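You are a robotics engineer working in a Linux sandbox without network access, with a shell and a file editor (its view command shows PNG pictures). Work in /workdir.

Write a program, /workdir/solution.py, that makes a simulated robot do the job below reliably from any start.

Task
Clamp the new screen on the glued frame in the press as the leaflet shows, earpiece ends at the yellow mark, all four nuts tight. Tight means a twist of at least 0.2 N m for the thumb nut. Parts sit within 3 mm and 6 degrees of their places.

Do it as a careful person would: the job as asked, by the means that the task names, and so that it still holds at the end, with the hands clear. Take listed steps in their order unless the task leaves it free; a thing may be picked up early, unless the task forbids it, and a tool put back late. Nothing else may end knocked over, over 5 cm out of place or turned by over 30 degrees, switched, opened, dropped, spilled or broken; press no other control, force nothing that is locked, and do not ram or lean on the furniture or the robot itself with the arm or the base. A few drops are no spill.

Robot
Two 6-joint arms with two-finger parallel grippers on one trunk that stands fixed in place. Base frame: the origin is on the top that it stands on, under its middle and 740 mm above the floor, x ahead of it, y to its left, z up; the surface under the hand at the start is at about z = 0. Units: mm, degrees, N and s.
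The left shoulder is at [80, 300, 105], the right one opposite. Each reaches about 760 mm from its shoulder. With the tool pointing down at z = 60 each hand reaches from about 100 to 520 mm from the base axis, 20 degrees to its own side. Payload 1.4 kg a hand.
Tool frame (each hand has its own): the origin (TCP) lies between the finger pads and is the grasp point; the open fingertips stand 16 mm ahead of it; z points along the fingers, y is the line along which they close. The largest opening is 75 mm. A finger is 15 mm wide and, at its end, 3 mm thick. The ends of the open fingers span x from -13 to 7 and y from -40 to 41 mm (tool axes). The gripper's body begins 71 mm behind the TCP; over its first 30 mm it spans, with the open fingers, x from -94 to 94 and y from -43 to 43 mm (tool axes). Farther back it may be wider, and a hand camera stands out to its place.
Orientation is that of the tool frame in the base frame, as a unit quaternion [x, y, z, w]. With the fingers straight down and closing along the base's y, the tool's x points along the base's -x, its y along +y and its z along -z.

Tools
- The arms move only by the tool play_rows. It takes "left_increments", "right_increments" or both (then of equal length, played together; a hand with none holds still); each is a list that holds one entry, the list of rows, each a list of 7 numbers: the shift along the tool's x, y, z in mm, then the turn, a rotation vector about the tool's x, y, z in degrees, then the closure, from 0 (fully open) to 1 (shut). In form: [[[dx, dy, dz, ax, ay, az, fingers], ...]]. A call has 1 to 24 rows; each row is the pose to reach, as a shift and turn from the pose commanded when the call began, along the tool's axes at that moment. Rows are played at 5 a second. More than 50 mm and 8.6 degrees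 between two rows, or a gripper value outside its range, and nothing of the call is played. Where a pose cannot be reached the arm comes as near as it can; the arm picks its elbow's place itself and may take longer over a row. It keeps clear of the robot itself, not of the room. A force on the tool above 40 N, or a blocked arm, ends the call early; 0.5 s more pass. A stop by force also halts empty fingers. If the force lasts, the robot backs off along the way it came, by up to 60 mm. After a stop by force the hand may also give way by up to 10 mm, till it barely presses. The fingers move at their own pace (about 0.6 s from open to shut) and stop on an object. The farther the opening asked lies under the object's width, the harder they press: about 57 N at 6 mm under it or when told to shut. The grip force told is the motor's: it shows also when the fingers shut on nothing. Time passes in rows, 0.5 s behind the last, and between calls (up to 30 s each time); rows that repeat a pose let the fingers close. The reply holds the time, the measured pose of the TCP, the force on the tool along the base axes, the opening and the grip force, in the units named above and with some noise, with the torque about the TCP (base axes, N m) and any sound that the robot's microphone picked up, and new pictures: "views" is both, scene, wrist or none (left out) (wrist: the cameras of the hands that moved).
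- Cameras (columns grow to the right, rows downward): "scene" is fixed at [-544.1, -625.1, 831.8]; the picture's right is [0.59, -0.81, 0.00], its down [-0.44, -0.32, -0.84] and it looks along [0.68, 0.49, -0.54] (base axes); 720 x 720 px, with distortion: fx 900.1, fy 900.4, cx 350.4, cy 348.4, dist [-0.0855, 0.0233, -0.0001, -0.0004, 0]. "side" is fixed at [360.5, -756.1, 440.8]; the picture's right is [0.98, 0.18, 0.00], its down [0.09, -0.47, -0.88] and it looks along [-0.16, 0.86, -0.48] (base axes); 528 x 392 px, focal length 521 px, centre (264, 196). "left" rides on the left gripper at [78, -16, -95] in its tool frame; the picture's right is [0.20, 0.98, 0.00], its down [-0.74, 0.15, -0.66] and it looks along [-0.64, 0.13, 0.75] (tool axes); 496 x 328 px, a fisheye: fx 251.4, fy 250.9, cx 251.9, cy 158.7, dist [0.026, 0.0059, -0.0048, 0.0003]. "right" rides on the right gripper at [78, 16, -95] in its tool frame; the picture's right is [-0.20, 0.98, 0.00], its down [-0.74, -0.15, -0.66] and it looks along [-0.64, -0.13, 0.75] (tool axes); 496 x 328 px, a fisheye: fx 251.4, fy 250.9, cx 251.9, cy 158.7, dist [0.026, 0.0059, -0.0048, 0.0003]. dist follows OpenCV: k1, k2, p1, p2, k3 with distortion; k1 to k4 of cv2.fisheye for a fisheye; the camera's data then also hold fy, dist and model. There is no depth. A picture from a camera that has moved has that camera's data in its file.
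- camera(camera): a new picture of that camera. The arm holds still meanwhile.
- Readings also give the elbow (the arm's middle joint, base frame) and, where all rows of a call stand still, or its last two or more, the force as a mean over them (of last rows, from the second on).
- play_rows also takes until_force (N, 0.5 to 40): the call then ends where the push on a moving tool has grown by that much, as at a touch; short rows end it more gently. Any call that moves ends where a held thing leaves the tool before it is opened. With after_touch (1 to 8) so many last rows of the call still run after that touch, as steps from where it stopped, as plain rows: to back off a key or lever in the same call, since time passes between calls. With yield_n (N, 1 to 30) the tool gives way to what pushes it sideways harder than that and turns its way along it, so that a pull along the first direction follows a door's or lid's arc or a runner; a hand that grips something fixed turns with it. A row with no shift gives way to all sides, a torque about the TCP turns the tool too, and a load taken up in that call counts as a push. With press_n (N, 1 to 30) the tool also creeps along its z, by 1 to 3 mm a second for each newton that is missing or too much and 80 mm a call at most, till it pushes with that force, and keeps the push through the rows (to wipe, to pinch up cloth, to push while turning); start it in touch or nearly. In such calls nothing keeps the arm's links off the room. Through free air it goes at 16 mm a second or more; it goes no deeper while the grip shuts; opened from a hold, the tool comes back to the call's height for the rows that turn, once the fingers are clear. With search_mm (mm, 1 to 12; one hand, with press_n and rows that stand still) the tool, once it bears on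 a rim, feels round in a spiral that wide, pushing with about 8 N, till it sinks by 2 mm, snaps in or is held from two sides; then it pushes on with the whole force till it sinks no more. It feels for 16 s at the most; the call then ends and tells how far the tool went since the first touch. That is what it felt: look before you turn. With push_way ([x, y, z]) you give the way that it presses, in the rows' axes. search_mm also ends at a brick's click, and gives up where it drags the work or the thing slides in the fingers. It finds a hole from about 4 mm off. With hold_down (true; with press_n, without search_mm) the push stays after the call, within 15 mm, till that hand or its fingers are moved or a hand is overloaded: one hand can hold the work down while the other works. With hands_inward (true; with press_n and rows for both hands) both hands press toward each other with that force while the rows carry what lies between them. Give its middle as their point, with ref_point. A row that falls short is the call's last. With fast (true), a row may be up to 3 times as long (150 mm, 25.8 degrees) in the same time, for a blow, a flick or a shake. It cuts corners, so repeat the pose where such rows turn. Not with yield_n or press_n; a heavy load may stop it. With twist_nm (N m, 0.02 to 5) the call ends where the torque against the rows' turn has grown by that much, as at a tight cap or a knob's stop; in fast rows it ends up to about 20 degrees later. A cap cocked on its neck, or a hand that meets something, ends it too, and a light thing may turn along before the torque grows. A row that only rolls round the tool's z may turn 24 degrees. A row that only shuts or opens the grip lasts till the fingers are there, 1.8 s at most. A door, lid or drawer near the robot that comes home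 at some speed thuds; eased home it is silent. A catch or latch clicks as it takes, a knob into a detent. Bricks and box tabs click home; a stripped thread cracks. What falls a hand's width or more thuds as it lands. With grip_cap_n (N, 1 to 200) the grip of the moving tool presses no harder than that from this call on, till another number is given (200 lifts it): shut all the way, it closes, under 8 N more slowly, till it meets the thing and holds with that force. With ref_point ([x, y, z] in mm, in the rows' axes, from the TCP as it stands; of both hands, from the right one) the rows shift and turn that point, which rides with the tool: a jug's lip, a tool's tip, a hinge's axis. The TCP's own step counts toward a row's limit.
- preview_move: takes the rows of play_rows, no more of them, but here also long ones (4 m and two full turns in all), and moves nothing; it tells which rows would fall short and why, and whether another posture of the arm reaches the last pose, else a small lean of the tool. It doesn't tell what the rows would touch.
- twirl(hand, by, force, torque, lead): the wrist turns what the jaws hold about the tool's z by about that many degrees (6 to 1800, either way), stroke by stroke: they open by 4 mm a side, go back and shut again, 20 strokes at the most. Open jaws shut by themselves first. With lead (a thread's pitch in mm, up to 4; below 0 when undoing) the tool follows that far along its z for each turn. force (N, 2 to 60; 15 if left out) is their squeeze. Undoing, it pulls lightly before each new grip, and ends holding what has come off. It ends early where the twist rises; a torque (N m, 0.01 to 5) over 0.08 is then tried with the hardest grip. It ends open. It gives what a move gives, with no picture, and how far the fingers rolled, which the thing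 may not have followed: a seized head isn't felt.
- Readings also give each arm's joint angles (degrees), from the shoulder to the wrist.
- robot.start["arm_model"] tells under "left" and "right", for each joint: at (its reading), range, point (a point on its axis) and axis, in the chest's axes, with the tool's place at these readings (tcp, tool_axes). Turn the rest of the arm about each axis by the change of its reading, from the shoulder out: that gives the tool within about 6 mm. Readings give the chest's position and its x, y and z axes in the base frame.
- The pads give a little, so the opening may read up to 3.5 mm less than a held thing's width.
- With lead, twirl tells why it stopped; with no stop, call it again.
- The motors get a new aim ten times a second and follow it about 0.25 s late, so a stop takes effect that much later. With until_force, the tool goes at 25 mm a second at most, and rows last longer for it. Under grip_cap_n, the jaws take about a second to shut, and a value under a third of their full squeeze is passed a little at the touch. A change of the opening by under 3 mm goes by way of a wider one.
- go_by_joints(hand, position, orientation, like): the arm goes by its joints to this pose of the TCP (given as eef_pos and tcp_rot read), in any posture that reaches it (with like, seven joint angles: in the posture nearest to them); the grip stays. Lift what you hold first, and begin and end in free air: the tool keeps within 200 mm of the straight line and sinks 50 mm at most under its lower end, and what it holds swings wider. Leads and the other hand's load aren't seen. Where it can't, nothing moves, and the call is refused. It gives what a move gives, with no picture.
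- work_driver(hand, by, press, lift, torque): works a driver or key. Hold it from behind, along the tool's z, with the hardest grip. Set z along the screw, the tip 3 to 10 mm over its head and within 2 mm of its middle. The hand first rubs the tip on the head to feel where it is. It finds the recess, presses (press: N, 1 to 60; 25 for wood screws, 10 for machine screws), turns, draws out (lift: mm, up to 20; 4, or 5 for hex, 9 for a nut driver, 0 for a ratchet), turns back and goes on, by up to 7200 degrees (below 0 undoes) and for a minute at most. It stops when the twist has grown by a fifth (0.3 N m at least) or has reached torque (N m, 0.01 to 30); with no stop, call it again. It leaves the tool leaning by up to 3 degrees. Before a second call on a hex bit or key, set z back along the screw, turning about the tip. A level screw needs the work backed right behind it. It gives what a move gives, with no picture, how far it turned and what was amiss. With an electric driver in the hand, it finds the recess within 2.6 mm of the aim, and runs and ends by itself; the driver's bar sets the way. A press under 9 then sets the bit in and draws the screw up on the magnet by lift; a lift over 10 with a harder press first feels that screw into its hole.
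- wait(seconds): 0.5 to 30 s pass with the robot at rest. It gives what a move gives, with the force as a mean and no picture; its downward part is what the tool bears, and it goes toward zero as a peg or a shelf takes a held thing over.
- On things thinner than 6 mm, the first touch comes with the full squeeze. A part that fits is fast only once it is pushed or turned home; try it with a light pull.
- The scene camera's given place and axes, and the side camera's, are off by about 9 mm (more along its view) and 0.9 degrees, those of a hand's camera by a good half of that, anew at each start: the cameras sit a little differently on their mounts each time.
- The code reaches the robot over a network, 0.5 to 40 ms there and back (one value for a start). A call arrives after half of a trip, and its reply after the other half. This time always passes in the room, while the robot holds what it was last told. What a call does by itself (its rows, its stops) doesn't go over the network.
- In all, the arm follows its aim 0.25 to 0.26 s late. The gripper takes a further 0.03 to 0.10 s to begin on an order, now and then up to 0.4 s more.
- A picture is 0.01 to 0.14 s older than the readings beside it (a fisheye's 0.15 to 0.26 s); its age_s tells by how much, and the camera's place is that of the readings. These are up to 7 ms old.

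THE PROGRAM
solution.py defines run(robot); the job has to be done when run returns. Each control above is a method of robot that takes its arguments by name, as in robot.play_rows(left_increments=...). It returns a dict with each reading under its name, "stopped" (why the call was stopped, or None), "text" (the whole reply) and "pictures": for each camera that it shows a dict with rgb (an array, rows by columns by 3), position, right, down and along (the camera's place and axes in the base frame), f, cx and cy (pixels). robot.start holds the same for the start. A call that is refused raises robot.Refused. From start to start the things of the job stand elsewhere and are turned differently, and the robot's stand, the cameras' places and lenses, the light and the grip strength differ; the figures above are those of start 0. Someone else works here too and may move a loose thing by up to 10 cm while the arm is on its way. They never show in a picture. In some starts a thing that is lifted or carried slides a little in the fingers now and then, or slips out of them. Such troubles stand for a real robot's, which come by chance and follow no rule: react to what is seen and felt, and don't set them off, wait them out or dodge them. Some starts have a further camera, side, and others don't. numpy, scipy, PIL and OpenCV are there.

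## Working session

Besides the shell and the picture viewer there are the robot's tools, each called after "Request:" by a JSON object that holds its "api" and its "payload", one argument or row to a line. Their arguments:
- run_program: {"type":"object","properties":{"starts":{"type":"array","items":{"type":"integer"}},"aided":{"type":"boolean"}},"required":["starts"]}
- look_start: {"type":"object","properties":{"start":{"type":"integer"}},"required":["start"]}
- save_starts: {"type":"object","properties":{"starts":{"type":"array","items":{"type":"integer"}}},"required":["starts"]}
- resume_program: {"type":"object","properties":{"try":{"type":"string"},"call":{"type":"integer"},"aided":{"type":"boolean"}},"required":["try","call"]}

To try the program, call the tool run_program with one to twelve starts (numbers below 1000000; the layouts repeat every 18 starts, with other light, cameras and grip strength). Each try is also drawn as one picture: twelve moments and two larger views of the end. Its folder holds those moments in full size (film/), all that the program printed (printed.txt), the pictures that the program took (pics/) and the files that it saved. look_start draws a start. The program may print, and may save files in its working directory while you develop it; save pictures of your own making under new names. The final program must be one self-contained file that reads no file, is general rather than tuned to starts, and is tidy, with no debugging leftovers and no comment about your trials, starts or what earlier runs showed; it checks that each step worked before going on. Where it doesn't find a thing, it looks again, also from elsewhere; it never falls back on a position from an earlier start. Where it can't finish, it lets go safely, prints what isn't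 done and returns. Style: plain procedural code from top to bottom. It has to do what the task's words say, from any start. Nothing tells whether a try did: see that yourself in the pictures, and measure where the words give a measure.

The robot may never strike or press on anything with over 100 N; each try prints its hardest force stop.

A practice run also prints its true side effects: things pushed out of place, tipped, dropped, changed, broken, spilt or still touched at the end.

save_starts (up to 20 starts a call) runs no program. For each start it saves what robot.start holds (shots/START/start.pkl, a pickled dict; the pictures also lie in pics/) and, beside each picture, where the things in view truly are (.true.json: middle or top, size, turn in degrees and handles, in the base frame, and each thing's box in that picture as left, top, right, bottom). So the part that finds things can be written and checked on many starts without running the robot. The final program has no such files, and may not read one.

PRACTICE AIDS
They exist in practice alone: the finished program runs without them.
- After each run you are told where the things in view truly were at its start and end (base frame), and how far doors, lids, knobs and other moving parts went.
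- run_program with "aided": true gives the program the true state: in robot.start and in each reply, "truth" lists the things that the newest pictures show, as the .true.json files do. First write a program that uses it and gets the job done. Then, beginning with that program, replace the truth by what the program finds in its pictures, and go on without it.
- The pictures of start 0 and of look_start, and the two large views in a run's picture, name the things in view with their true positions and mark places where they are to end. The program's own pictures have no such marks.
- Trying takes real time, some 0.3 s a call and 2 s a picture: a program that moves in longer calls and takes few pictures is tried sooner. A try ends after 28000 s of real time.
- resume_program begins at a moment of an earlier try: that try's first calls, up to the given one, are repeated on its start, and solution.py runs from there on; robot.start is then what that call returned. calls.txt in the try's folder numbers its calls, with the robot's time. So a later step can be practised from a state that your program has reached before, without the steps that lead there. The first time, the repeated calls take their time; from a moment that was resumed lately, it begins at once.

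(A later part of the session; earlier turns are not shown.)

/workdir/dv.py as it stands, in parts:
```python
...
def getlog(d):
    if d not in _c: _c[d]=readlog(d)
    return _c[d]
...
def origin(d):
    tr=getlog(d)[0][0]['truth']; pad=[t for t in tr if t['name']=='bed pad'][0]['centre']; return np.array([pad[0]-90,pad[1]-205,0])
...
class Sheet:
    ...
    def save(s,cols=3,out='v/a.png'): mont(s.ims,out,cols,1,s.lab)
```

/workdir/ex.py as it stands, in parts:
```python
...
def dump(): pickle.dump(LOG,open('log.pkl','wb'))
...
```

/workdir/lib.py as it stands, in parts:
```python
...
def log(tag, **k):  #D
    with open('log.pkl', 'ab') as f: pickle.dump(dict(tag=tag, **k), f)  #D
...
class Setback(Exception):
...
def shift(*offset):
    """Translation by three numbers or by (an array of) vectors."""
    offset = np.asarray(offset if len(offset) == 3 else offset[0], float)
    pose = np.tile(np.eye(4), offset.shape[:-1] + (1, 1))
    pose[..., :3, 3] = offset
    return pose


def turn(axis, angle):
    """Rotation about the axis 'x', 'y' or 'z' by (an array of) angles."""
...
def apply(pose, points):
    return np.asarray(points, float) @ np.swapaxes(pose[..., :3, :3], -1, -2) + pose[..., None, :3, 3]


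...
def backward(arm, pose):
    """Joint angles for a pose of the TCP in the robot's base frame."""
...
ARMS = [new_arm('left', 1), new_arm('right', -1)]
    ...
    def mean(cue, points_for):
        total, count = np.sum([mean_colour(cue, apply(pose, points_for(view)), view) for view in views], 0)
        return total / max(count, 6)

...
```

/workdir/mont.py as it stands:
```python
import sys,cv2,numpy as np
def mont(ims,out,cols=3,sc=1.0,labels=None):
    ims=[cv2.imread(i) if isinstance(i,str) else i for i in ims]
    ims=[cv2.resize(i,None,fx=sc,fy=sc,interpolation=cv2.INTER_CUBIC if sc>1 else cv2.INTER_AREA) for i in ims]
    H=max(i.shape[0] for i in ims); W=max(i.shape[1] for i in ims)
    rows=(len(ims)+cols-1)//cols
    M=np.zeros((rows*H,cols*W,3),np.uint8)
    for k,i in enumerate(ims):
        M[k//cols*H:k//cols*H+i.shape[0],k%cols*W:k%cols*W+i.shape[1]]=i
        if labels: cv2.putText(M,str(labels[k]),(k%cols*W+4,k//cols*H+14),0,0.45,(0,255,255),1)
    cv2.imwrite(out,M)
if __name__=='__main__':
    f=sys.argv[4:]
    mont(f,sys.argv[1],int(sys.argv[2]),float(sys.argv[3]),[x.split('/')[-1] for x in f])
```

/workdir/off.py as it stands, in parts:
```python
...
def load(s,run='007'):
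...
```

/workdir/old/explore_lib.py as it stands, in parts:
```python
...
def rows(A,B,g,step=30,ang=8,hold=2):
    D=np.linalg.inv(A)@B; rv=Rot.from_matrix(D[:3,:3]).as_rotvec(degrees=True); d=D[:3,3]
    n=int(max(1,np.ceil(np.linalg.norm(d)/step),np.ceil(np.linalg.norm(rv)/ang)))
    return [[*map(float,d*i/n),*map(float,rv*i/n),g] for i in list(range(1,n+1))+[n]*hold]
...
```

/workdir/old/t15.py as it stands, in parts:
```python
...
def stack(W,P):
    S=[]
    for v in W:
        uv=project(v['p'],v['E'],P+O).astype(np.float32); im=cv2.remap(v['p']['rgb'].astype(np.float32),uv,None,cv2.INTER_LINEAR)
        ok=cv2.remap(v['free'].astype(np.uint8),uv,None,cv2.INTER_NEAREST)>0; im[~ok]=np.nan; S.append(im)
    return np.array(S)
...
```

```bash
cd /workdir && sed -n 649,720p runs/018_start17/notes.txt | grep -v "travel\|bearings"; ls runs/018_start17 | head -20; cat runs/018_start17/printed.txt | head; cat > t71.py <<'E'
from dv import *
d='018_start17'
L,P=getlog(d); o=origin(d)
last=None
for e in L:
    if e['tag']=='play' and e.get('truth') and e['t']>1000:
        s=[(t['name'][:9],(np.array(t['centre'])-o).round(1).tolist(),t.get('tilt')) for t in e['truth'] if any(k in t['name'] for k in ('nut','bar','spacer'))]
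        print(round(e['t']),[(n[:5],c[2],tl) for n,c,tl in s if abs(c[0])<70 and abs(c[1])<70])
print(L[0]['truth'][:3])
E
OMP_NUM_THREADS=1 python3 t71.py | tail -32
```

```text
    screw 6.3 0.16 1.7 [0.1 0.3 0.8] 24.8
    screw 9.45 0.16 1.58 [-1.  -1.4 -0.1] 24.8
    screw 56.0 0.26 1.92 [-0.6 -2.1 -0.4] 24.8
nut right [-52. -38.] 5.3 6.1 224.0 15.0
    screw 3.44 0.06 0.85 [0.9 1.6 1.2] 24.4
    screw 6.88 0.07 0.72 [2.1 1.4 1.8] 24.4
    screw 224.0 0.27 1.68 [-1.7 -0.2 -0.1] 25.1
    screw 3.44 0.33 1.81 [1.  0.7 1.1] 24.3
    screw 5.37 0.36 2.66 [1.1 0.1 1.3] 24.3
    screw 7.09 0.55 3.43 [1.  0.7 1.6] 24.3
nut right [ 52. -38.] 5.3 6.1 224.0 15.0
    screw 3.44 0.04 0.68 [2.  2.  2.6] 24.7
    screw 6.88 0.02 0.86 [3.1 2.7 3.3] 24.7
    screw 224.0 0.17 1.29 [-0.7 -0.5  0.8] 24.3
    screw 3.44 0.1 1.56 [ 0.   0.4 -0.3] 24.7
    screw 6.88 0.13 1.75 [1.6 1.2 0.3] 24.7
  stop: stopped in row 5 (right hand): the torque grew by the amount asked; the commanded pose is now the measured one []
    screw 35.31 -0.02 -0.34 [0.2 0.6 0.7] 24.7
    screw 38.75 0.27 1.46 [ 1.   1.4 -1. ] 24.7
    screw 41.11 0.29 1.9 [4.2 1.1 2.3] 24.7
    screw 43.33 0.4 1.94 [4.3 1.  2.4] 24.7
    screw 44.77 0.43 3.22 [1.7 0.  0.5] 24.7
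    screw 46.2 0.49 3.27 [ 1.1 -0.1  0.6] 24.7
nut right [-52.  38.] 5.3 6.1 224.0 15.0
    screw 3.44 0.07 0.25 [1.2 3.1 2.6] 24.7
    screw 6.88 0.07 0.76 [0.5 0.  1.9] 24.7
  stop: stopped in row 5 (right hand): the torque grew by the amount asked; the commanded pose is now the measured one []
    screw 202.29 -0.03 -0.19 [-1.7 -1.   0.8] 24.6
    screw 205.72 0.12 1.25 [-0.3  0.   0.3] 24.6
    screw 209.16 0.5 3.14 [-0.6 -1.9  1.4] 24.6
round [False, np.True_, np.True_, np.True_] [6.1  5.94 6.05 5.88]
== call 1046 t 1938.2 01:29:18 cpu 69
limit
calls.txt
film
film.png
log.pkl
notes.txt
pics
printed.txt
solution.py
state_100.pkl
state_1046.pkl
state_126.pkl
state_147.pkl
state_169.pkl
state_177.pkl
state_187.pkl
state_197.pkl
state_207.pkl
state_229.pkl
state_278.pkl
state_300.pkl
1880 [('clamp', 55.0, 0), ('clamp', 55.0, 0), ('nylon', 65.0, 0), ('nylon', 65.0, 0), ('nylon', 64.0, 0), ('nylon', 65.0, 0)]
1881 [('clamp', 55.0, 0), ('clamp', 55.0, 0), ('nylon', 65.0, 0), ('nylon', 65.0, 0), ('nylon', 64.0, 0), ('nylon', 65.0, 0)]
1889 [('clamp', 55.0, 0), ('clamp', 55.0, 0), ('nylon', 65.0, 0), ('nylon', 65.0, 0), ('nylon', 64.0, 0), ('nylon', 65.0, 0)]
1891 [('clamp', 55.0, 0), ('clamp', 55.0, 0), ('nylon', 65.0, 0), ('nylon', 65.0, 0), ('nylon', 64.0, 0), ('nylon', 65.0, 0)]
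1892 [('clamp', 55.0, 0), ('clamp', 55.0, 0), ('nylon', 65.0, 0), ('nylon', 65.0, 0), ('nylon', 64.0, 0), ('nylon', 65.0, 0)]
1897 [('clamp', 55.0, 0), ('clamp', 55.0, 0), ('nylon', 65.0, 0), ('nylon', 65.0, 0), ('nylon', 64.0, 0), ('nylon', 65.0, 0)]
1900 [('clamp', 55.0, 0), ('clamp', 55.0, 0), ('nylon', 65.0, 0), ('nylon', 65.0, 0), ('nylon', 64.0, 0), ('nylon', 65.0, 0)]
1902 [('clamp', 55.0, 0), ('clamp', 55.0, 0), ('nylon', 65.0, 0), ('nylon', 65.0, 0), ('nylon', 64.0, 0), ('nylon', 65.0, 0)]
1903 [('clamp', 55.0, 0), ('clamp', 55.0, 0), ('nylon', 65.0, 0), ('nylon', 65.0, 0), ('nylon', 64.0, 0), ('nylon', 65.0, 0)]
1904 [('clamp', 55.0, 0), ('clamp', 55.0, 0), ('nylon', 65.0, 0), ('nylon', 65.0, 0), ('nylon', 64.0, 0), ('nylon', 65.0, 0)]
1904 [('clamp', 55.0, 0), ('clamp', 55.0, 0), ('nylon', 65.0, 0), ('nylon', 65.0, 0), ('nylon', 64.0, 0), ('nylon', 65.0, 0)]
1907 [('clamp', 55.0, 0), ('clamp', 55.0, 0), ('nylon', 65.0, 0), ('nylon', 65.0, 0), ('nylon', 64.0, 0), ('nylon', 65.0, 0)]
1908 [('clamp', 55.0, 0), ('clamp', 55.0, 0), ('nylon', 65.0, 0), ('nylon', 65.0, 0), ('nylon', 64.0, 0), ('nylon', 65.0, 0)]
1910 [('clamp', 55.0, 0), ('clamp', 55.0, 0), ('nylon', 65.0, 0), ('nylon', 65.0, 0), ('nylon', 64.0, 0), ('nylon', 65.0, 0)]
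1910 [('clamp', 55.0, 0), ('clamp', 55.0, 0), ('nylon', 65.0, 0), ('nylon', 65.0, 0), ('nylon', 64.0, 0), ('nylon', 65.0, 0)]
1911 [('clamp', 55.0, 0), ('clamp', 55.0, 0), ('nylon', 65.0, 0), ('nylon', 65.0, 0), ('nylon', 64.0, 0), ('nylon', 65.0, 0)]
1912 [('clamp', 55.0, 0), ('clamp', 55.0, 0), ('nylon', 65.0, 0), ('nylon', 65.0, 0), ('nylon', 64.0, 0), ('nylon', 65.0, 0)]
1913 [('clamp', 55.0, 0), ('clamp', 55.0, 0), ('nylon', 65.0, 0), ('nylon', 65.0, 0), ('nylon', 64.0, 0), ('nylon', 65.0, 0)]
1914 [('clamp', 55.0, 0), ('clamp', 55.0, 0), ('nylon', 65.0, 0), ('nylon', 65.0, 0), ('nylon', 64.0, 0), ('nylon', 65.0, 0)]
1918 [('clamp', 55.0, 0), ('clamp', 55.0, 0), ('nylon', 65.0, 0), ('nylon', 65.0, 0), ('nylon', 64.0, 0), ('nylon', 65.0, 0)]
1919 [('clamp', 55.0, 0), ('clamp', 55.0, 0), ('nylon', 65.0, 0), ('nylon', 65.0, 0), ('nylon', 64.0, 0), ('nylon', 65.0, 0)]
1921 [('clamp', 55.0, 0), ('clamp', 55.0, 0), ('nylon', 65.0, 0), ('nylon', 65.0, 0), ('nylon', 64.0, 0), ('nylon', 65.0, 0)]
1923 [('clamp', 55.0, 0), ('clamp', 55.0, 0), ('nylon', 65.0, 0), ('nylon', 65.0, 0), ('nylon', 64.0, 0), ('nylon', 65.0, 0)]
1923 [('clamp', 55.0, 0), ('clamp', 55.0, 0), ('nylon', 65.0, 0), ('nylon', 65.0, 0), ('nylon', 64.0, 0), ('nylon', 65.0, 0)]
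1924 [('clamp', 55.0, 0), ('clamp', 55.0, 0), ('nylon', 65.0, 0), ('nylon', 65.0, 0), ('nylon', 64.0, 0), ('nylon', 65.0, 0)]
1932 [('clamp', 55.0, 0), ('clamp', 55.0, 0), ('nylon', 65.0, 0), ('nylon', 65.0, 0), ('nylon', 64.0, 0), ('nylon', 65.0, 0)]
1933 [('clamp', 55.0, 0), ('clamp', 55.0, 0), ('nylon', 65.0, 0), ('nylon', 65.0, 0), ('nylon', 65.0, 0), ('nylon', 65.0, 0)]
1935 [('clamp', 55.0, 0), ('clamp', 55.0, 0), ('nylon', 65.0, 0), ('nylon', 65.0, 0), ('nylon', 65.0, 0), ('nylon', 65.0, 0)]
1936 [('clamp', 55.0, 0), ('clamp', 55.0, 0), ('nylon', 65.0, 0), ('nylon', 65.0, 0), ('nylon', 65.0, 0), ('nylon', 65.0, 0)]
1937 [('clamp', 55.0, 0), ('clamp', 55.0, 0), ('nylon', 65.0, 0), ('nylon', 65.0, 0), ('nylon', 65.0, 0), ('nylon', 65.0, 0)]
1938 [('clamp', 55.0, 0), ('clamp', 55.0, 0), ('nylon', 65.0, 0), ('nylon', 65.0, 0), ('nylon', 65.0, 0), ('nylon', 65.0, 0)]
[{'name': 'bed pad', 'centre': [430.0, 155.0, 18.0], 'size': [124.0, 58.0, 6.0], 'yaw': -90.0, 'tilt': 0, 'foot_top_z': [15.0, 21.0]}, {'name': 'glued frame', 'centre': [340.0, 155.0, 19.0], 'size': [124.0, 58.0, 7.0], 'yaw': -90.0, 'tilt': 0, 'foot_top_z': [15.0, 22.0]}, {'name': 'new screen', 'centre': [250.0, 155.0, 17.0], 'size': [124.0, 58.0, 4.0], 'yaw': -90.0, 'tilt': 0, 'foot_top_z': [15.0, 19.0]}]
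```

```bash
cd /workdir && cat > t71.py <<'E'
from dv import *
import sys
for d in sys.argv[1:]:
    L,P=getlog(d); o=origin(d)
    last=None
    for e in L:
        if e['tag']=='play' and e.get('truth') and e['t']>900:
            s=[(t['name'],(np.array(t['centre'])-o).round(1).tolist(),t.get('tilt'),t.get('yaw')) for t in e['truth'] if 'nut' in t['name']]
            s=[(n[:5],c,tl,y) for n,c,tl,y in s if abs(c[0])<70 and abs(c[1])<70]
            if s and s!=last: print(d,round(e['t']),s)
            last=s
E
OMP_NUM_THREADS=1 python3 t71.py 018_start17 018_start3 018_start7| tail -40; grep -h "threaded" runs/018_start*/notes.txt | head -40; grep -h "^round" runs/018_start*/notes.txt | tail -30
```

```text
018_start17 1003 [('thumb', [-52.0, 38.0, 82.0], 0, -39.0)]
018_start17 1366 [('thumb', [-52.0, 38.0, 79.0], 0, 147.0)]
018_start17 1657 [('thumb', [-52.0, 38.0, 78.0], 0, -66.0)]
018_start17 1800 [('thumb', [-52.0, 38.0, 77.0], 0, 9.0)]
018_start17 1835 [('thumb', [-52.0, 38.0, 77.0], 0, 10.0)]
  threaded 156.0 83.16 0.4 [-2.1  3.5 -6.6] 24.8
  threaded 156.0 83.02 0.1 [-1.8  1.2 -5.5] 24.1
  threaded 156.0 83.6 0.59 [-2.9  1.  -4.3] 24.3
  threaded 136.0 83.8 0.31 [-2.6  2.4 -3.5] 24.7
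  threaded 148.0 83.46 0.78 [-0.8  1.8 -8.5] 24.4
  threaded 148.0 83.56 0.1 [-2.9  1.2 -7.1] 24.6
  threaded 152.0 83.66 0.55 [-3.1  0.7 -5.5] 24.5
  threaded 152.0 83.35 0.56 [-2.1  1.  -4.5] 24.7
  threaded 164.0 83.43 0.06 [-0.7  1.7 -5. ] 24.3
  threaded 148.0 85.0 5.61 [-0.8  0.4 -1.6] 24.4
  threaded 148.0 83.53 0.63 [-2.   0.8 -6.7] 24.4
  threaded 4.0 82.28 -0.15 [-1.7  0.1 -4.8] 24.5
  threaded 152.0 83.4 0.34 [-1.8 -1.5 -8.3] 24.4
  threaded 152.0 83.8 0.13 [-1.4 -1.6 -5.8] 24.7
  threaded 152.0 83.49 -0.1 [-3.1 -1.1 -5.8] 24.6
  threaded 148.0 82.87 1.09 [-2.2 -1.9 -4.9] 24.7
  threaded 148.0 83.44 0.33 [-1.3  2.5 -6.1] 24.6
  threaded 156.0 83.8 0.61 [-3.3  3.3 -7.4] 24.1
  threaded 156.0 84.25 0.37 [-3.   0.4 -3.9] 24.3
  threaded 148.0 84.04 0.32 [-3.2  0.6 -2.9] 24.4
  threaded 160.0 83.48 0.25 [-0.4  2.1 -6.2] 24.4
  threaded 156.0 83.44 0.88 [-1.3  1.3 -8.4] 24.5
  threaded 212.0 82.71 0.15 [-1.3  1.4 -5.4] 24.1
  threaded 120.0 83.86 0.51 [-1.6 -3.2 -3. ] 24.6
  threaded 152.0 83.7 0.24 [-1.6  3.2 -6.7] 24.8
  threaded 156.0 84.38 0.32 [-1.8  2.5 -5.3] 24.0
  threaded 156.0 84.24 0.59 [-1.8  0.7 -3.2] 24.8
  threaded 124.0 84.56 0.31 [-2.   2.2 -3.5] 24.3
  threaded 156.0 84.15 0.37 [-4.1 -3.6 -5.5] 24.7
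  threaded 152.0 84.04 0.63 [-2.   2.1 -5.9] 24.5
  threaded 148.0 84.14 0.69 [-3.3  1.4 -6.2] 24.6
  threaded 4.0 81.97 -0.11 [-2.9  0.2 -4.5] 24.7
  threaded 148.0 83.27 0.24 [-0.3  0.7 -6.3] 24.3
  threaded 148.0 83.9 0.55 [-3.9  2.8 -6.5] 24.1
  threaded 160.0 83.97 0.54 [-2.8  2.5 -6. ] 24.7
  threaded 152.0 83.83 0.49 [-2.1  0.4 -4.5] 24.6
round [False, False, False, False] [2.9 2.9 2.9 2.9]
round [False, False, False, False] [3.7 3.7 3.7 3.7]
round [False, False, False, False] [2.9  2.86 2.9  2.86]
round [False, False, False, False] [3.66 3.66 3.66 3.66]
round [False, False, False, False] [4.46 4.46 4.46 4.46]
round [False, False, False, False] [5.26 5.26 5.26 5.26]
round [False, False, False, False] [2.9 2.9 2.9 2.9]
round [False, False, False, False] [3.7 3.7 3.7 3.7]
round [False, False, False, False] [4.5 4.5 4.5 4.5]
round [False, False, False, False] [5.3 5.3 5.3 5.3]
round [False, np.True_, np.True_, np.True_] [6.1  5.94 6.05 5.88]
round [False, False, False, False] [2.82 2.88 2.81 2.9 ]
round [False, False, False, False] [3.61 3.61 3.61 3.52]
round [False, False, False, False] [4.32 4.32 4.32 4.32]
round [False, False, False, False] [5.12 5.12 5.12 5.12]
round [False, False, False, False] [2.9  2.9  2.87 2.9 ]
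round [False, False, False, False] [3.67 3.67 3.67 3.67]
round [False, False, False, False] [4.47 4.47 4.47 4.47]
round [False, False, False, False] [5.27 5.27 5.27 5.27]
round [False, np.True_, np.True_, np.True_] [6.07 6.   6.   5.86]
round [False, False, False, False] [2.9 2.9 2.9 2.9]
round [False, False, False, False] [3.7 3.7 3.7 3.7]
round [False, False, False, False] [4.5 4.5 4.5 4.5]
round [False, False, False, False] [2.9 2.9 2.9 2.9]
round [False, False, False, False] [3.7 3.7 3.7 3.7]
round [False, False, False, False] [4.5 4.5 4.5 4.5]
round [False, False, False, False] [5.3 5.3 5.3 5.3]
round [np.False_, np.True_, np.True_, np.True_] [6.1  5.92 6.1  5.88]
round [False, False, False, False] [2.9 2.9 2.9 2.9]
```

```bash
cd /workdir && cat m_exp.py; cat t70.py; python3 summ.py -q 018_start4 018_start14 018_start15 | cut -c1-220
```

```text
def run(robot):
    take_readings(robot.start); arm = ARMS[0]
    rng = np.random.default_rng(int(robot.start['pictures']['scene']['rgb'].astype(int).sum()))
    restart_rows(robot, ARMS[1], mirrored(ARMS[1], PARKED))
    restart_rows(robot, arm, mirrored(arm, (-20, 5, 90, 65, 0, 0)))
    for opening in (32, 75):
        set_jaws(robot, arm, opening); n = 0
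        while n < (800 if opening == 32 else 200):
            which = rng.choice(3, p=[.4, .25, .35]) if opening == 32 else 0
            c = np.array([(60, 300), (-45, 0), (60, -300)][which], float)
            az = np.radians(rng.uniform(*[(-110, 110), (-80, 80), (-20, 110)][which])); d = np.array([np.cos(az), np.sin(az), 0])
            z, R = rng.uniform(10, 90), pointing(rng.uniform(-180, 180), rng.uniform(-34, 50))
            if which == 1: d, c = np.array([1., 0, 0]), np.array([-45, rng.uniform(-260, 120)])
            poses = shift(np.append(c, z) + np.outer(np.arange(250, 20, -10), d)) @ R
            ok = joint_room(backward(arm, poses)) > 1
            ok &= np.abs(forward(arm, backward(arm, poses)) - poses).max((1, 2)) < 0.1
            if ok.sum() < 6: continue
            first = np.argmax(ok); last = first + np.argmin(np.append(ok[first:], False)); poses = poses[first:last]
            if len(poses) < 6 or np.linalg.norm(poses[-1, :2, 3] - c) > 130: continue
            st = step_between(forward(arm, arm.command), poses); n += 1
            try:
                r = robot.preview_move(left_increments=[np.column_stack([st[:, :3], np.degrees(st[:, 3:]), np.full(len(st), arm.closure)]).tolist()])
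                log('preview', poses=poses, which=which, d=d, text=r['text'], opening=opening)
            except robot.Refused as e: note('refused', e)
from lib import *
import re,sys,collections
from scipy.optimize import least_squares
arm=ARMS[0]; B=[]; W=[]; Dd=[]; OP=[]; WH=[]; FREE=[]; cnt=collections.Counter()
for d in ('019_start4','019_start14'):
    f=open(f'runs/{d}/log.pkl','rb')
    while True:
        try: e=pickle.load(f)
        except Exception: break
        if e['tag']!='preview': continue
        m=re.search(r'\(row (\d+): (.*?); short by ([\d.]+) mm and ([\d.]+)',e['text'])
        cnt[e['which'],m and (m[2][:30],int(m[1])>1)]+=1
        if not m: FREE.append(e['poses'][-1])
        if m and 'meet' in m[2] and int(m[1])>1 and float(m[3])<12 and float(m[4])<2:
            B.append(shift(float(m[3])*e['d'])@e['poses'][int(m[1])-1]); Dd.append(e['d']); OP.append(e['opening']); WH.append(e['which']); W.append('other' in m[2])
B,Dd,OP,WH,W,FREE=map(np.array,(B,Dd,OP,WH,W,FREE)); n=len(B)
A=np.vstack([B,shift(12*Dd)@B,FREE]); J=backward(arm,A)
SW=shift(60,300,0)@turn('z',J[:,0]); U=(turn('z',J[:,0])@turn('y',J[:,1]))[:,None,:3,2]; SH=apply(SW,[[20,0,105]])
def seg(P,a,b):
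    d=b-a; t=np.clip(((P-a)*d).sum(-1,keepdims=True)/((d*d).sum(-1,keepdims=True)+1e-9),0,1); return np.linalg.norm(P-a-t*d,axis=-1)
def gaps(p):
    S=p[14:].reshape(-1,4); P=apply(A,S[:,:3]); v=np.array
    G=[seg(P,v([60,300,0.]),v([60,300,p[0]]))-p[1], seg(P,SH,SH+264*U), seg(P,v([p[2],0,-100]),v([p[2],0,p[3]]))-p[4], seg(P,v([p[5],0,0]),v([p[6],0,400]))-p[7],
       seg(P,v([60,-300,0.]),v([60,-300,p[8]]))-p[9], seg(P,v([p[10],p[11],105]),v([p[10],p[11],370]))-p[12]]
    return np.stack(G,1)-S[:,3]
if __name__=='__main__':
  print(sorted(cnt.items(),key=str)); print(n,len(FREE))
  rng=np.random.default_rng(int(sys.argv[2])); K=int(sys.argv[1]); best=None
  for it in range(2):
    S=np.array([[-6,40,-65,70],[87,-19,-135,62],[-6,-40,-59,70],[0,0,0,50],[-85,30,-75,65],[-85,-30,-75,65],[-44,0,-166,75],[-44,0,-240,70],[85,-18,-95,55],[0,30,0,40],[0,-30,0,40]][:K],float)+rng.normal(0,5,(K,4))
    p0=np.r_[90,5,-45,30,20,-45,-100,-10,90,5,74,-314,0,0,S.ravel()]
    def res(p):
        g=gaps(p).min((1,2)); return np.r_[g[:n]/np.clip((g[n:2*n]-g[:n])/12,0.4,1),np.minimum(g[n:],0),0.05*(p-p0)]
    r=least_squares(res,p0,loss='soft_l1',f_scale=2,max_nfev=30)
    if best is None or r.cost<best.cost: best=r
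  g=gaps(best.x)[:n]; m=g.min((1,2)); print(K,best.cost,best.x[:13]); print(best.x[14:].reshape(-1,4)); np.save(f'v/keep{K}.npy',best.x)
  for w in range(3):
    for op in (32,75):
        k=(WH==w)&(OP==op)
        if k.any(): print(w,op,k.sum(),np.percentile(m[k],[1,10,50,90,99]))
  print(np.bincount(g.reshape(n,-1).argmin(1),minlength=6*K).reshape(6,K))
## 018_start4
c54 t94 | peg left [-166 -101 6] -0.0 R 14.8 cf g10.5 tilt28 | set down 2.7 [-80 -150 14] 0.0 cf
c75 t154 | peg left [-78 -149 13] 0.0 D 2.7 cf g10.4 tilt51 >[0,-68.5,36],0.7 p1 h-0.3 s0.9/1.0
c164 t308 | peg left [-274 -320 22] 1.0 D 1.7 cf !body
c168 t314 | peg left [-274 -319 22] 1.0 D 1.5 !body
   ... x 7
c192 t330 | peg left [-274 -321 22] 1.0 D 1.5 !body
   ... x 8
c220 t330 | peg left [-274 -321 22] 1.0 D 1.8 cf STOP None ["left hand out of reach, approached as far as the arm can: row 1 (row 1: the arm would meet the robot's  | SETBACK the left arm did not get through: out of reac
c228 t348 s0.1/0.0 s0.1/0.0
c277 t439 | peg left [-274 -320 22] 1.0 D 1.9 !body
   ... x 8
c313 t439 | peg left [-274 -320 22] 1.0 D 2.0 cf STOP None ["left hand out of reach, approached as far as the arm can: row 2 (row 2: the arm would meet the robot's  | SETBACK the left arm did not get through: out of reac
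## 018_start14
c152 t284 | peg left [-233 -261 22] 1.0 D 2.4 !body
   ... x 29
## 018_start15
c149 t280 | peg right [14 -375 30] 1.0 D 1.8 cf cf g10.4 tilt14 >[35.5,-52,36],1.2 p4 h-1.1 s0.9/1.0
c273 t506 | pressure plate right [137 -288 13] 0.9 D 4.0 cf g57.4 tilt27 >[0,0,45],3.3 p1 h3.6 h3.3 s0.8/1.0 | SETBACK the pressure plate does not sit in its place
c300 t556 s0.8/0.8
c415 t759 | spacer left [-196 -199 4] 1.0 D 0.7 cf | SETBACK the spacer is not where it was
c418 t765 s0.3/0.3 s0.3/0.3 s0.4/0.1
c467 t856 | spacer right [-185 -296 8] -0.0 D 6.6 cf g14.3 tilt28 >[52,-38,65.5],0.6 p1 h-1.3 s0.7/0.5
c558 t1014 | nut left [-144 -78 11] 0.7 D 1.1 !body
c560 t1014 | nut left [-144 -78 11] 0.7 D 1.5 cf cf cf g24.5 tilt17 >[-52,38,80],0.0 p1 thr148.0/85.0/5.6 p1 thr148.0/83.5/0.6 s0.7/0.9
c598 t1099 | nut right [-191 -348 12] 0.7 D 2.9 cf g24.6 tilt20 >[52,-38,80],3.2 p1 thr4.0/82.2/-0.1 s0.6/0.9
c624 t1145 | nut left [-145 -366 10] 1.0 D 6.9 cf cf
c634 t1169 | nut right [-143 -370 8] 0.7 R 18.0 !body
   ... x 28
```

```bash
cd /workdir && cat > t72.py <<'E'
import pickle,re,collections
f=open('runs/019_start4/log.pkl','rb'); seen=collections.Counter()
while True:
    try: e=pickle.load(f)
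    except Exception: break
    if e['tag']!='preview': continue
    k=re.sub(r'[\d.]+','#',e['text'])[:130]
    seen[k]+=1
    if seen[k]==1: print(len(e['poses']),e['text'][:900]); print()
E
python3 t72.py | head -30; grep "stop:" runs/018_start4/notes.txt | cut -c1-400
```

```text
23 left hand would fall short: row 16, 17, 18, 19, 20, 21, 22, 23 (row 16: the arm would meet the robot's body; short by 7.0 mm and 0.0 degrees; no clear posture reaches the last pose from here)

6 left hand would fall short: row 1, 2, 3, 4, 5, 6 (row 1: joint 6 at its end (1 is at the shoulder); short by 90.0 mm and 47.0 degrees; no clear posture reaches the last pose from here)

23 left hand would fall short: row 14, 15, 16, 17, 18, 19, 20, 21, 22, 23 (row 14: the arm would meet the robot's body; short by 7.0 mm and 0.0 degrees; no clear posture reaches the last pose from here)

15 left hand would fall short: row 12, 13, 14, 15 (row 12: the arm would meet the robot's body; short by 12.0 mm and 0.0 degrees; no clear posture reaches the last pose from here; it does with the tool turned by [-3.0, 26.0, -15.0] degrees about the base axes)

16 left hand would fall short: row 8, 9, 10, 11, 12, 13, 14, 15, 16 (row 8: the arm would meet the robot's body; short by 7.0 mm and 0.0 degrees; no clear posture reaches the last pose from here)

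18 left hand would fall short: row 16, 17, 18 (row 16: the arm would meet the robot's body; short by 12.0 mm and 0.0 degrees; no clear posture reaches the last pose from here)

23 left hand would fall short: row 17, 18, 19, 20, 21, 22, 23 (row 17: the arm would meet the robot's body; short by 4.0 mm and 0.0 degrees; no clear posture reaches the last pose from here)

20 left hand would fall short: row 1, 2, 3, 4, 5, 6, 7, 8, 9, 10, 11, 12, 13, 14, 15, 16, 17, 18, 19, 20 (row 1: the arm would meet the robot's body; short by 34.0 mm and 1.0 degrees; no clear posture reaches the last pose from here)

23 left hand would fall short: row 23 (row 23: the arm would meet the robot's body; short by 12.0 mm and 0.0 degrees; no clear posture reaches the last pose from here; it does with the tool turned by [4.0, 11.0, -9.0] degrees about the base axes)

18 left hand would fall short: row 14, 15, 16, 17, 18 (row 14: the arm would meet the robot's body; short by 11.0 mm and 0.0 degrees; no clear posture reaches the last pose from here)

21 every row is in reach

22 left hand would fall short: row 16, 17, 18, 19, 20, 21, 22 (row 16: the arm would meet the other arm; short by 6.0 mm and 0.0 degrees; no clear posture reaches the last pose from here)

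22 left hand would fall short: row 10, 11, 12, 13, 14, 15, 16, 17, 18, 19, 20, 21, 22 (row 10: the arm would meet the robot's body; short by 10.0 mm and 0.0 degrees; no clear posture reaches the last pose from here; it does with the tool turned by [10.0, 28.0, 0.0] degrees about the base axes)

23 left hand would fall short: row 18, 19, 20, 21, 22, 23 (row 18: the arm would meet the robot's body; short by 10.0 mm and 0.0 degrees; no clear posture reaches the last pose from here)

23 left hand would fall short: row 7, 8, 9, 10, 11, 12, 13, 14, 15, 16, 17, 18, 19, 20, 21, 22, 23 (row 7: the arm would meet the robot's body; short by 12.0 mm and 0.0 degrees; no clear posture reaches the last pose from here)

  stop: None ["left hand out of reach, approached as far as the arm can: row 1 (row 1: the arm would meet the robot's body; short by 4.0 mm and 1.0 degrees)"]
  stop: None ["left hand out of reach, approached as far as the arm can: row 2 (row 2: the arm would meet the robot's body; short by 6.0 mm and 1.0 degrees)"]Exception ignored on flushing sys.stdout:
BrokenPipeError: [Errno 32] Broken pipe
```

View /workdir/start0/pics/000_scene.png

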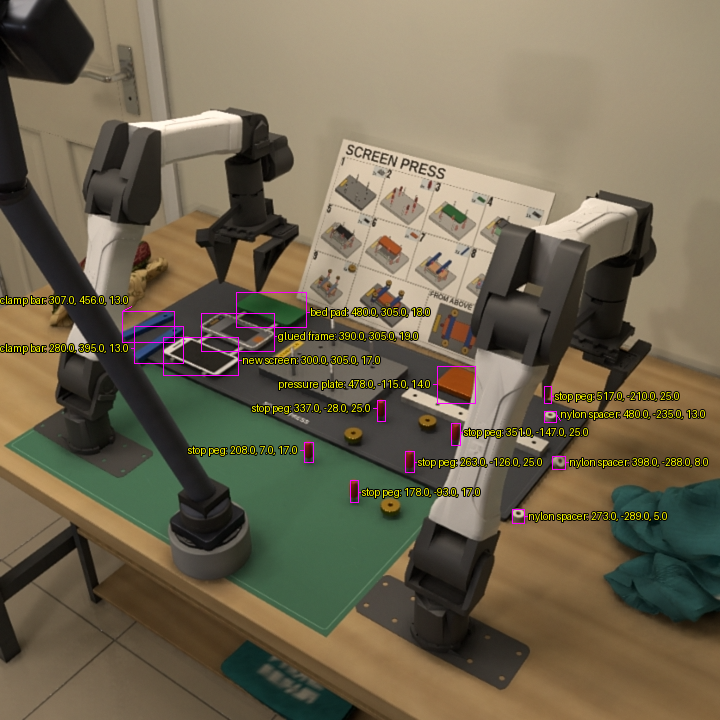

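```bash
cd /workdir && cat > t73.py <<'E'
from lib import *
import re,sys,collections
from scipy.optimize import least_squares
arm=ARMS[0]; rows=[]
for s,d in enumerate(('019_start4','019_start14')):
    f=open(f'runs/{d}/log.pkl','rb')
    while True:
        try: e=pickle.load(f)
        except Exception: break
        if e['tag']!='preview': continue
        m=re.search(r'\(row (\d+): (.*?); short by ([\d.]+) mm and ([\d.]+)',e['text'])
        if m and 'meet' in m[2] and int(m[1])>1 and float(m[3])<14 and float(m[4])<2:
            rows.append((shift(float(m[3])*e['d'])@e['poses'][int(m[1])-1],e['d'],e['opening'],e['which'],s,float(m[3]),int(m[1])))
B,Dd,OP,WH,ST,SH,RW=(np.array(c) for c in zip(*rows))
pickle.dump((B,Dd,OP,WH,ST,SH,RW),open('v/keep.pkl','wb'))
print(len(B),collections.Counter(zip(WH,OP,ST))); print(sorted(collections.Counter(SH).items()))
k=(WH==0)&(OP==32); b=B[k]; az=np.arctan2(Dd[k,1],Dd[k,0]); r=np.linalg.norm(b[:,:2,3]-[60,300],axis=1)
yaw=np.arctan2(b[:,1,1],b[:,0,1])-np.pi/2; rel=(yaw-az+np.pi)%(2*np.pi)-np.pi
tilt=np.arctan2(b[:,0,2]*np.cos(yaw)+b[:,1,2]*np.sin(yaw),-b[:,2,2]); z=b[:,2,3]
def gp(X,y,ls,noise):
    K=np.exp(-0.5*(((X[:,None]-X)/ls)**2).sum(2))*40**2+noise**2*np.eye(len(y)); Ki=np.linalg.inv(K); return (Ki@(y-y.mean()))/np.diag(Ki)
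for name,extra,l in (('base',[],[]),('az',[az],[3]),('start',[ST[k]],[5])):
    X=np.stack([np.cos(rel),np.sin(rel),tilt,z]+extra,1)
    for sc in (0.5,0.8):
        e=gp(X,r,np.array([sc,sc,sc,120*sc]+l),2.5); print(name,sc,np.percentile(e,[5,25,75,95]),[e[ST[k]==s].mean().round(1) for s in (0,1)])
import pl
print([n for n in dir(pl) if n[0]!='_'])
im=np.full((500,1100,3),255,np.uint8)
for a,t,rr,zz in zip(rel,tilt,r,z):
    c=cv2.applyColorMap(np.uint8([[np.clip((np.degrees(t)+34)/84*255,0,255)]]),cv2.COLORMAP_JET)[0,0].tolist()
    cv2.circle(im,(int(550+np.degrees(a)*3),int(500-rr*2)),2+int(zz/30),c,-1)
for y in range(50,250,50): cv2.line(im,(0,500-2*y),(1100,500-2*y),(200,200,200)); cv2.putText(im,str(y),(0,500-2*y),0,.5,0)
for a in range(-180,181,45): cv2.putText(im,str(a),(540+3*a,495),0,.5,0)
cv2.imwrite('v/a.png',im)
E
OMP_NUM_THREADS=1 python3 t73.py
```

```text
1519 Counter({(np.int64(0), np.int64(32), np.int64(1)): 373, (np.int64(0), np.int64(32), np.int64(0)): 358, (np.int64(1), np.int64(32), np.int64(0)): 177, (np.int64(0), np.int64(75), np.int64(0)): 166, (np.int64(1), np.int64(32), np.int64(1)): 151, (np.int64(0), np.int64(75), np.int64(1)): 150, (np.int64(2), np.int64(32), np.int64(1)): 75, (np.int64(2), np.int64(32), np.int64(0)): 69})
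[(np.float64(3.0), 2), (np.float64(4.0), 204), (np.float64(5.0), 194), (np.float64(6.0), 139), (np.float64(7.0), 136), (np.float64(8.0), 141), (np.float64(9.0), 139), (np.float64(10.0), 123), (np.float64(11.0), 209), (np.float64(12.0), 152), (np.float64(13.0), 80)]
base 0.5 [-21.83  -7.3    5.9   22.73] [np.float64(-0.6), np.float64(0.6)]
base 0.8 [-19.48  -7.78   6.07  20.93] [np.float64(-0.7), np.float64(0.7)]
az 0.5 [-15.1   -4.7    4.6   15.28] [np.float64(-0.6), np.float64(1.0)]
az 0.8 [-14.8   -5.4    4.49  13.61] [np.float64(-0.7), np.float64(0.7)]
start 0.5 [-22.97  -7.94   6.69  23.81] [np.float64(-0.0), np.float64(0.1)]
start 0.8 [-20.52  -7.74   6.27  21.73] [np.float64(-0.1), np.float64(0.1)]
['COL', 'cv2', 'np', 'panel', 'save']
```

View /workdir/v/a.png

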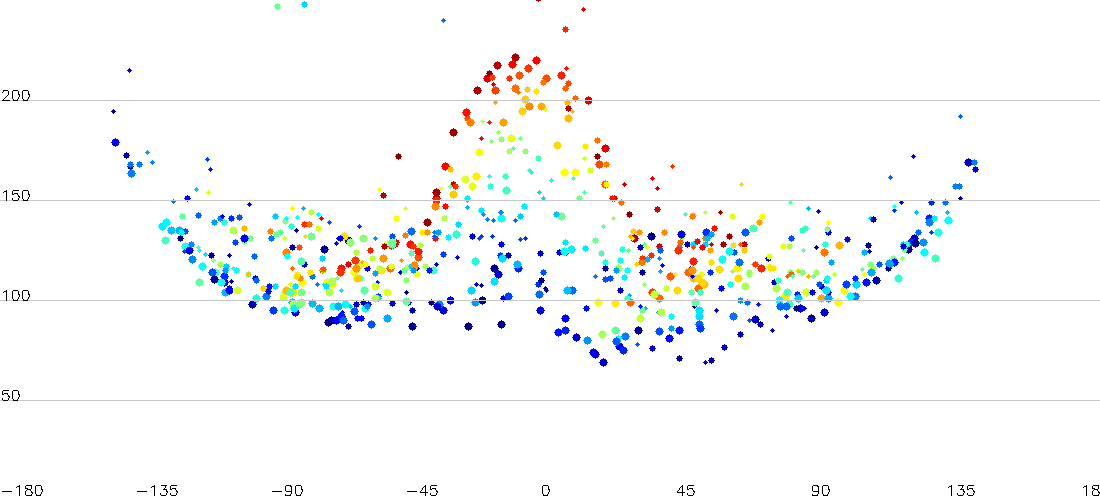

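```bash
cd /workdir && cat > t74.py <<'E'
from lib import *
import sys
from scipy.optimize import least_squares
arm=ARMS[0]
B,Dd,OP,WH,ST,SH,RW=pickle.load(open('v/keep.pkl','rb'))
k=WH==0; B,Dd,OP,WH=B[k],Dd[k],OP[k],WH[k]
r=np.linalg.norm(B[:,:2,3]-[60,300],axis=1); az=np.arctan2(Dd[:,1],Dd[:,0]); z=B[:,2,3]
im=np.full((700,1000,3),255,np.uint8)
for b,zz in zip(B,z):
    tip=apply(b,[[0,0,16]])[0]
    c=cv2.applyColorMap(np.uint8([[np.clip(tip[2]/80*255,0,255)]]),cv2.COLORMAP_JET)[0,0].tolist()
    cv2.circle(im,(int(500-(tip[1]-300)*2),int(500-(tip[0]-60)*2)),3,c,-1)
for x in range(-100,250,50): cv2.line(im,(0,500-2*x),(1000,500-2*x),(200,200,200)); cv2.putText(im,str(x),(0,500-2*x),0,.5,0)
for y in range(-200,250,50): cv2.line(im,(500-2*y,0),(500-2*y,700),(200,200,200)); cv2.putText(im,str(y),(500-2*y,690),0,.5,0)
cv2.imwrite('v/a.png',im)
E
OMP_NUM_THREADS=1 python3 t74.py
```

```text
(no output)
```

View /workdir/v/a.png

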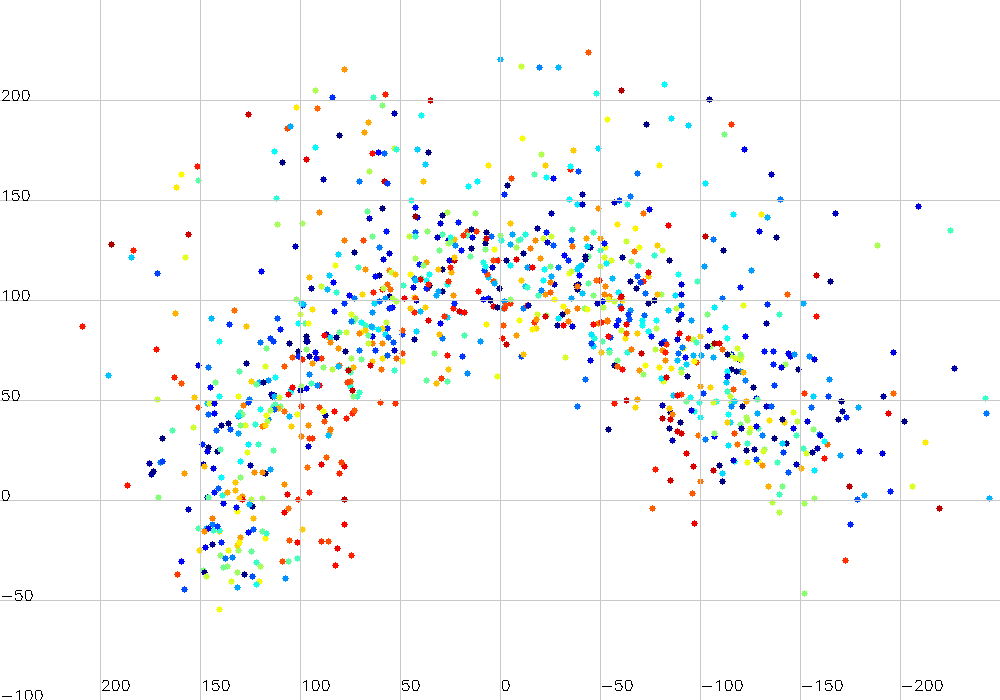

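```bash
cd /workdir && cat > t75.py <<'E'
from lib import *
import sys
from scipy.optimize import least_squares
arm=ARMS[0]
B,Dd,OP,WH,ST,SH,RW=pickle.load(open('v/keep.pkl','rb')); n=len(B)
A=np.vstack([B,shift(12*Dd)@B]); J=backward(arm,A); O=np.r_[OP,OP]/2.
SW=shift(60,300,0)@turn('z',J[:,0]); U=(turn('z',J[:,0])@turn('y',J[:,1]))[:,None,:3,2]; SHO=apply(SW,[[20,0,105]])
def seg(P,a,b):
    d=b-a; t=np.clip(((P-a)*d).sum(-1,keepdims=True)/((d*d).sum(-1,keepdims=True)+1e-9),0,1); return np.linalg.norm(P-a-t*d,axis=-1)
def box(P,c,h): return np.linalg.norm(np.maximum(np.abs(P-c)-h,0),axis=-1)
names='coltop colr platex platey platez shr armr polebx polebz polebr polex0 polex1 poler oarmr'.split()
b0=np.array([60,5,36,100,10,15,0,-45,30,20,-45,-160,-10,5.])
NB=len(b0)
def gaps(p,F):
    S=p[NB:].reshape(-1,4); v=np.array
    L=np.tile(S[:,:3],(len(A),1,1)); L=np.concatenate([L,L[:,:F]],1); L[:,:F,1]+=O[:,None]; L[:,len(S):,1]=-L[:,:F,1]
    R=np.r_[S[:,3],S[:F,3]]
    P=np.einsum('nij,nkj->nki',A[:,:3,:3],L)+A[:,None,:3,3]
    Q=P*1; Q[...,1]=np.abs(Q[...,1])
    G=[seg(Q,v([60,300,0.]),v([60,300,p[0]]))-p[1], box(Q,[60,300,0],p[2:5]), np.linalg.norm(P-SHO,axis=-1)-p[5], seg(P,SHO,SHO+264*U)-p[6],
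       seg(P,v([p[7],0,-100]),v([p[7],0,p[8]]))-p[9], seg(P,v([p[10],0,0]),v([p[11],0,400]))-p[12],
       seg(P,v([74,-314,105]),v([74,-314,370]))-p[13]]
    return np.stack(G,1)-R
if __name__=='__main__':
  F=int(sys.argv[1]); K=int(sys.argv[2]); rng=np.random.default_rng(int(sys.argv[3]))
  S=np.array([[0,3,8,25],[-25,8,-35,45],[-70,10,-55,45]][:F]+[[85,-18,-110,55],[-44,0,-85,85],[-44,0,-166,70],[-44,0,-240,65],[0,0,-85,70],[-85,0,-75,65]][:K],float); S+=rng.normal(0,3,S.shape)
  p0=np.r_[b0,S.ravel()]
  def res(p):
        g=gaps(p,F).min((1,2)); return np.r_[g[:n]/np.clip((g[n:2*n]-g[:n])/12,0.4,1),0.05*(p-p0)]
  r=least_squares(res,p0,loss='soft_l1',f_scale=3,max_nfev=40)
  g=gaps(r.x,F)[:n]; m=g.min((1,2)); print(F,K,r.cost,dict(zip(names,r.x.round().tolist()))); print(r.x[NB:].reshape(-1,4).round()); np.save(f'v/keep{F}{K}.npy',r.x)
  for w in range(3):
    for op in (32,75):
        k=(WH==w)&(OP==op)
        if k.any(): print(w,op,k.sum(),np.percentile(m[k],[1,10,50,90,99]))
  print(np.bincount(g.reshape(n,-1).argmin(1),minlength=7*g.shape[2]).reshape(7,-1))
E
export OMP_NUM_THREADS=1; (timeout 500 python3 t75.py 2 3 0 > v/o1.txt &  timeout 500 python3 t75.py 3 6 0 > v/o2.txt; wait); cat v/o1.txt v/o2.txt
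```

```text
2 3 15763.86968205769 {'coltop': 60.0, 'colr': 5.0, 'platex': 14.0, 'platey': 86.0, 'platez': 46.0, 'shr': 23.0, 'armr': 19.0, 'polebx': -31.0, 'polebz': 38.0, 'polebr': 43.0, 'polex0': 29.0, 'polex1': -175.0, 'poler': 15.0, 'oarmr': 18.0}
[[  -6.   -3.   -7.   43.]
 [ -12.    3.  -61.   54.]
 [  83.  -19. -114.   42.]
 [ -61.   -1.  -74.   74.]
 [ -57.  -12. -284.   50.]]
0 32 731 [-9.11 -4.97 -0.36  4.42  7.73]
0 75 316 [-8.33 -4.78  0.27  6.05 22.14]
1 32 328 [-14.5   -6.59   0.43   7.1   21.84]
2 32 144 [-9.65 -5.87  0.99  7.59 19.66]
[[  0   0   0   0   0   0   0]
 [149  40  38  51   0 176  46]
 [ 15 164 117  76   0   5 151]
 [  0   0 167   0   0   0   0]
 [  0   2   6   7   0  14   5]
 [ 14   7  65  73   4  65  19]
 [  0   0   6  37   0   0   0]]
3 6 12737.68375142063 {'coltop': 60.0, 'colr': 5.0, 'platex': 14.0, 'platey': 85.0, 'platez': 46.0, 'shr': 21.0, 'armr': 18.0, 'polebx': 3.0, 'polebz': 35.0, 'polebr': 24.0, 'polex0': 32.0, 'polex1': -151.0, 'poler': 7.0, 'oarmr': 18.0}
[[  -7.   -4.   -9.   45.]
 [  -4.   12.  -59.   44.]
 [ -76.    6.  -66.   52.]
 [  83.  -19. -115.   43.]
 [ -34.    0.  -66.   72.]
 [ -25.  -83. -224.   34.]
 [ -68.   21. -224.   41.]
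 [  -3.  -24.  -60.   48.]
 [ -71.   -1.  -77.   52.]]
0 32 731 [-8.76 -4.57 -0.33  4.23  7.56]
0 75 316 [-8.06 -4.27  0.03  4.55  9.57]
1 32 328 [-16.24  -4.82   0.33   6.08  20.15]
2 32 144 [-10.79  -5.57   0.58   6.87  16.96]
[[  0   0   0   0   0   0   0   0   0   0   0   0]
 [159  26  20  39  36   0   0  33   0 176   6  20]
 [ 19 125  30 111  56   0   0  66   0  10  55  32]
 [  0   0   0 173   0   1   0   0   0   0   0   0]
 [ 13   2   5  11   8   0   0  11   0  49   0  14]
 [  2   7  17  51   2  21   1  11   0  23   0  32]
 [  0   0   7   6   0   3   0   0   0   0   0  30]]
```

```bash
cd /workdir && cat > t76.py <<'E'
from lib import *
import sys
from scipy.optimize import least_squares
arm=ARMS[0]
B,Dd,OP,WH,ST,SH,RW=pickle.load(open('v/keep.pkl','rb')); n=len(B)
A=np.vstack([B,shift(12*Dd)@B]); J=backward(arm,A); O=np.r_[OP,OP]/2.
SW=shift(60,300,0)@turn('z',J[:,0]); U=(turn('z',J[:,0])@turn('y',J[:,1]))[:,None,:3,2]; SHO=apply(SW,[[20,0,105]])
def seg(P,a,b):
    d=b-a; t=np.clip(((P-a)*d).sum(-1,keepdims=True)/((d*d).sum(-1,keepdims=True)+1e-9),0,1); return np.linalg.norm(P-a-t*d,axis=-1)
def box(P,c,h): return np.linalg.norm(np.maximum(np.abs(P-c)-h,0),axis=-1)
names='platex platey platez armr polebx polebh polebz polebr polex0 polex1 poler'.split()
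b0=np.array([14,86,46,20,-31,1,38,43,29,-175,15.])
NB=len(b0)
def gaps(p,F=2):
    S=p[NB:].reshape(-1,4); v=np.array
    L=np.tile(S[:,:3],(len(A),1,1)); L=np.concatenate([L,L[:,:F]],1); L[:,:F,1]+=O[:,None]; L[:,len(S):,1]=-L[:,:F,1]
    R=np.r_[S[:,3],S[:F,3]]
    P=np.einsum('nij,nkj->nki',A[:,:3,:3],L)+A[:,None,:3,3]
    Q=P*1; Q[...,1]=np.abs(Q[...,1])
    G=[box(Q,[60,300,0],p[:3]), seg(P,SHO,SHO+264*U)-p[3],
       seg(P,v([p[4],0,-100]),v([p[4],0,p[6]]))-p[7], seg(P,v([p[8],0,0]),v([p[9],0,400]))-p[10],
       seg(P,v([74,-314,105]),v([74,-314,369]))-p[3]]
    if len(sys.argv)>3: G[2]=G[2]*0+999
    return np.stack(G,1)-R
if __name__=='__main__':
  K=int(sys.argv[1]); rng=np.random.default_rng(int(sys.argv[2]))
  S=np.array([[-6,-3,-7,43],[-12,3,-61,54],[83,-19,-114,42],[-61,0,-74,74],[-44,0,-200,50],[-44,0,-270,50]][:K],float); S+=rng.normal(0,2,S.shape)
  p0=np.r_[b0,S.ravel()]
  def res(p):
        g=gaps(p).min((1,2)); return np.r_[g[:n]/np.clip((g[n:2*n]-g[:n])/12,0.4,1),0.1*(p-p0)]
  r=least_squares(res,p0,loss='soft_l1',f_scale=4,max_nfev=40)
  g=gaps(r.x)[:n]; m=g.min((1,2)); print(K,r.cost,dict(zip(names,r.x.round().tolist()))); print(r.x[NB:].reshape(-1,4).round()); np.save(f'v/keep{K}.npy',r.x)
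  for w in range(3):
    for op in (32,75):
        k=(WH==w)&(OP==op)
        if k.any(): print(w,op,k.sum(),np.percentile(m[k],[1,10,50,90,99]))
  print(np.bincount(g.reshape(n,-1).argmin(1),minlength=5*g.shape[2]).reshape(5,-1))
E
export OMP_NUM_THREADS=1; (timeout 500 python3 t76.py 5 0 > v/o1.txt &  timeout 500 python3 t76.py 5 0 x > v/o2.txt; wait); cat v/o1.txt v/o2.txt
```

```text
5 19195.527649495343 {'platex': 13.0, 'platey': 84.0, 'platez': 46.0, 'armr': 20.0, 'polebx': -31.0, 'polebh': 1.0, 'polebz': 41.0, 'polebr': 39.0, 'polex0': 31.0, 'polex1': -167.0, 'poler': 12.0}
[[  -6.   -3.   -9.   46.]
 [ -13.    1.  -62.   59.]
 [  81.  -19. -117.   44.]
 [ -59.   -1.  -75.   76.]
 [ -54.   12. -236.   56.]]
0 32 731 [-9.29 -5.28 -0.27  4.34  7.42]
0 75 316 [-8.67 -4.94  0.2   5.89 22.43]
1 32 328 [-15.39  -6.5    0.39   7.24  22.72]
2 32 144 [-11.64  -6.4    0.92   8.15  19.96]
[[150  40  35  52   0 174  53]
 [ 14 160 291  73   0   4 149]
 [  0   2   6   7   0   9   7]
 [ 15   7  62  75   3  66  22]
 [  0   0   6  37   0   0   0]]
5 18620.90841821335 {'platex': 12.0, 'platey': 84.0, 'platez': 46.0, 'armr': 20.0, 'polebx': -31.0, 'polebh': 1.0, 'polebz': 38.0, 'polebr': 43.0, 'polex0': 31.0, 'polex1': -167.0, 'poler': 12.0}
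[[  -7.   -3.   -9.   46.]
 [ -12.    2.  -62.   57.]
 [  81.  -19. -117.   44.]
 [ -59.   -0.  -74.   76.]
 [ -22.  -44. -214.   65.]]
0 32 731 [-9.37 -5.2  -0.16  4.32  7.66]
0 75 316 [-8.8  -4.99  0.16  5.97 22.63]
1 32 328 [-15.88  -6.89   0.34   6.89  22.16]
2 32 144 [-11.46  -6.82   0.55   7.09  17.86]
[[149  40  34  51   0 176  47]
 [ 14 160 291  72   3   4 151]
 [  0   0   0   0   0   0   0]
 [ 15  10  61  81  24  68  22]
 [  0   0   6  37   3   0   0]]
```

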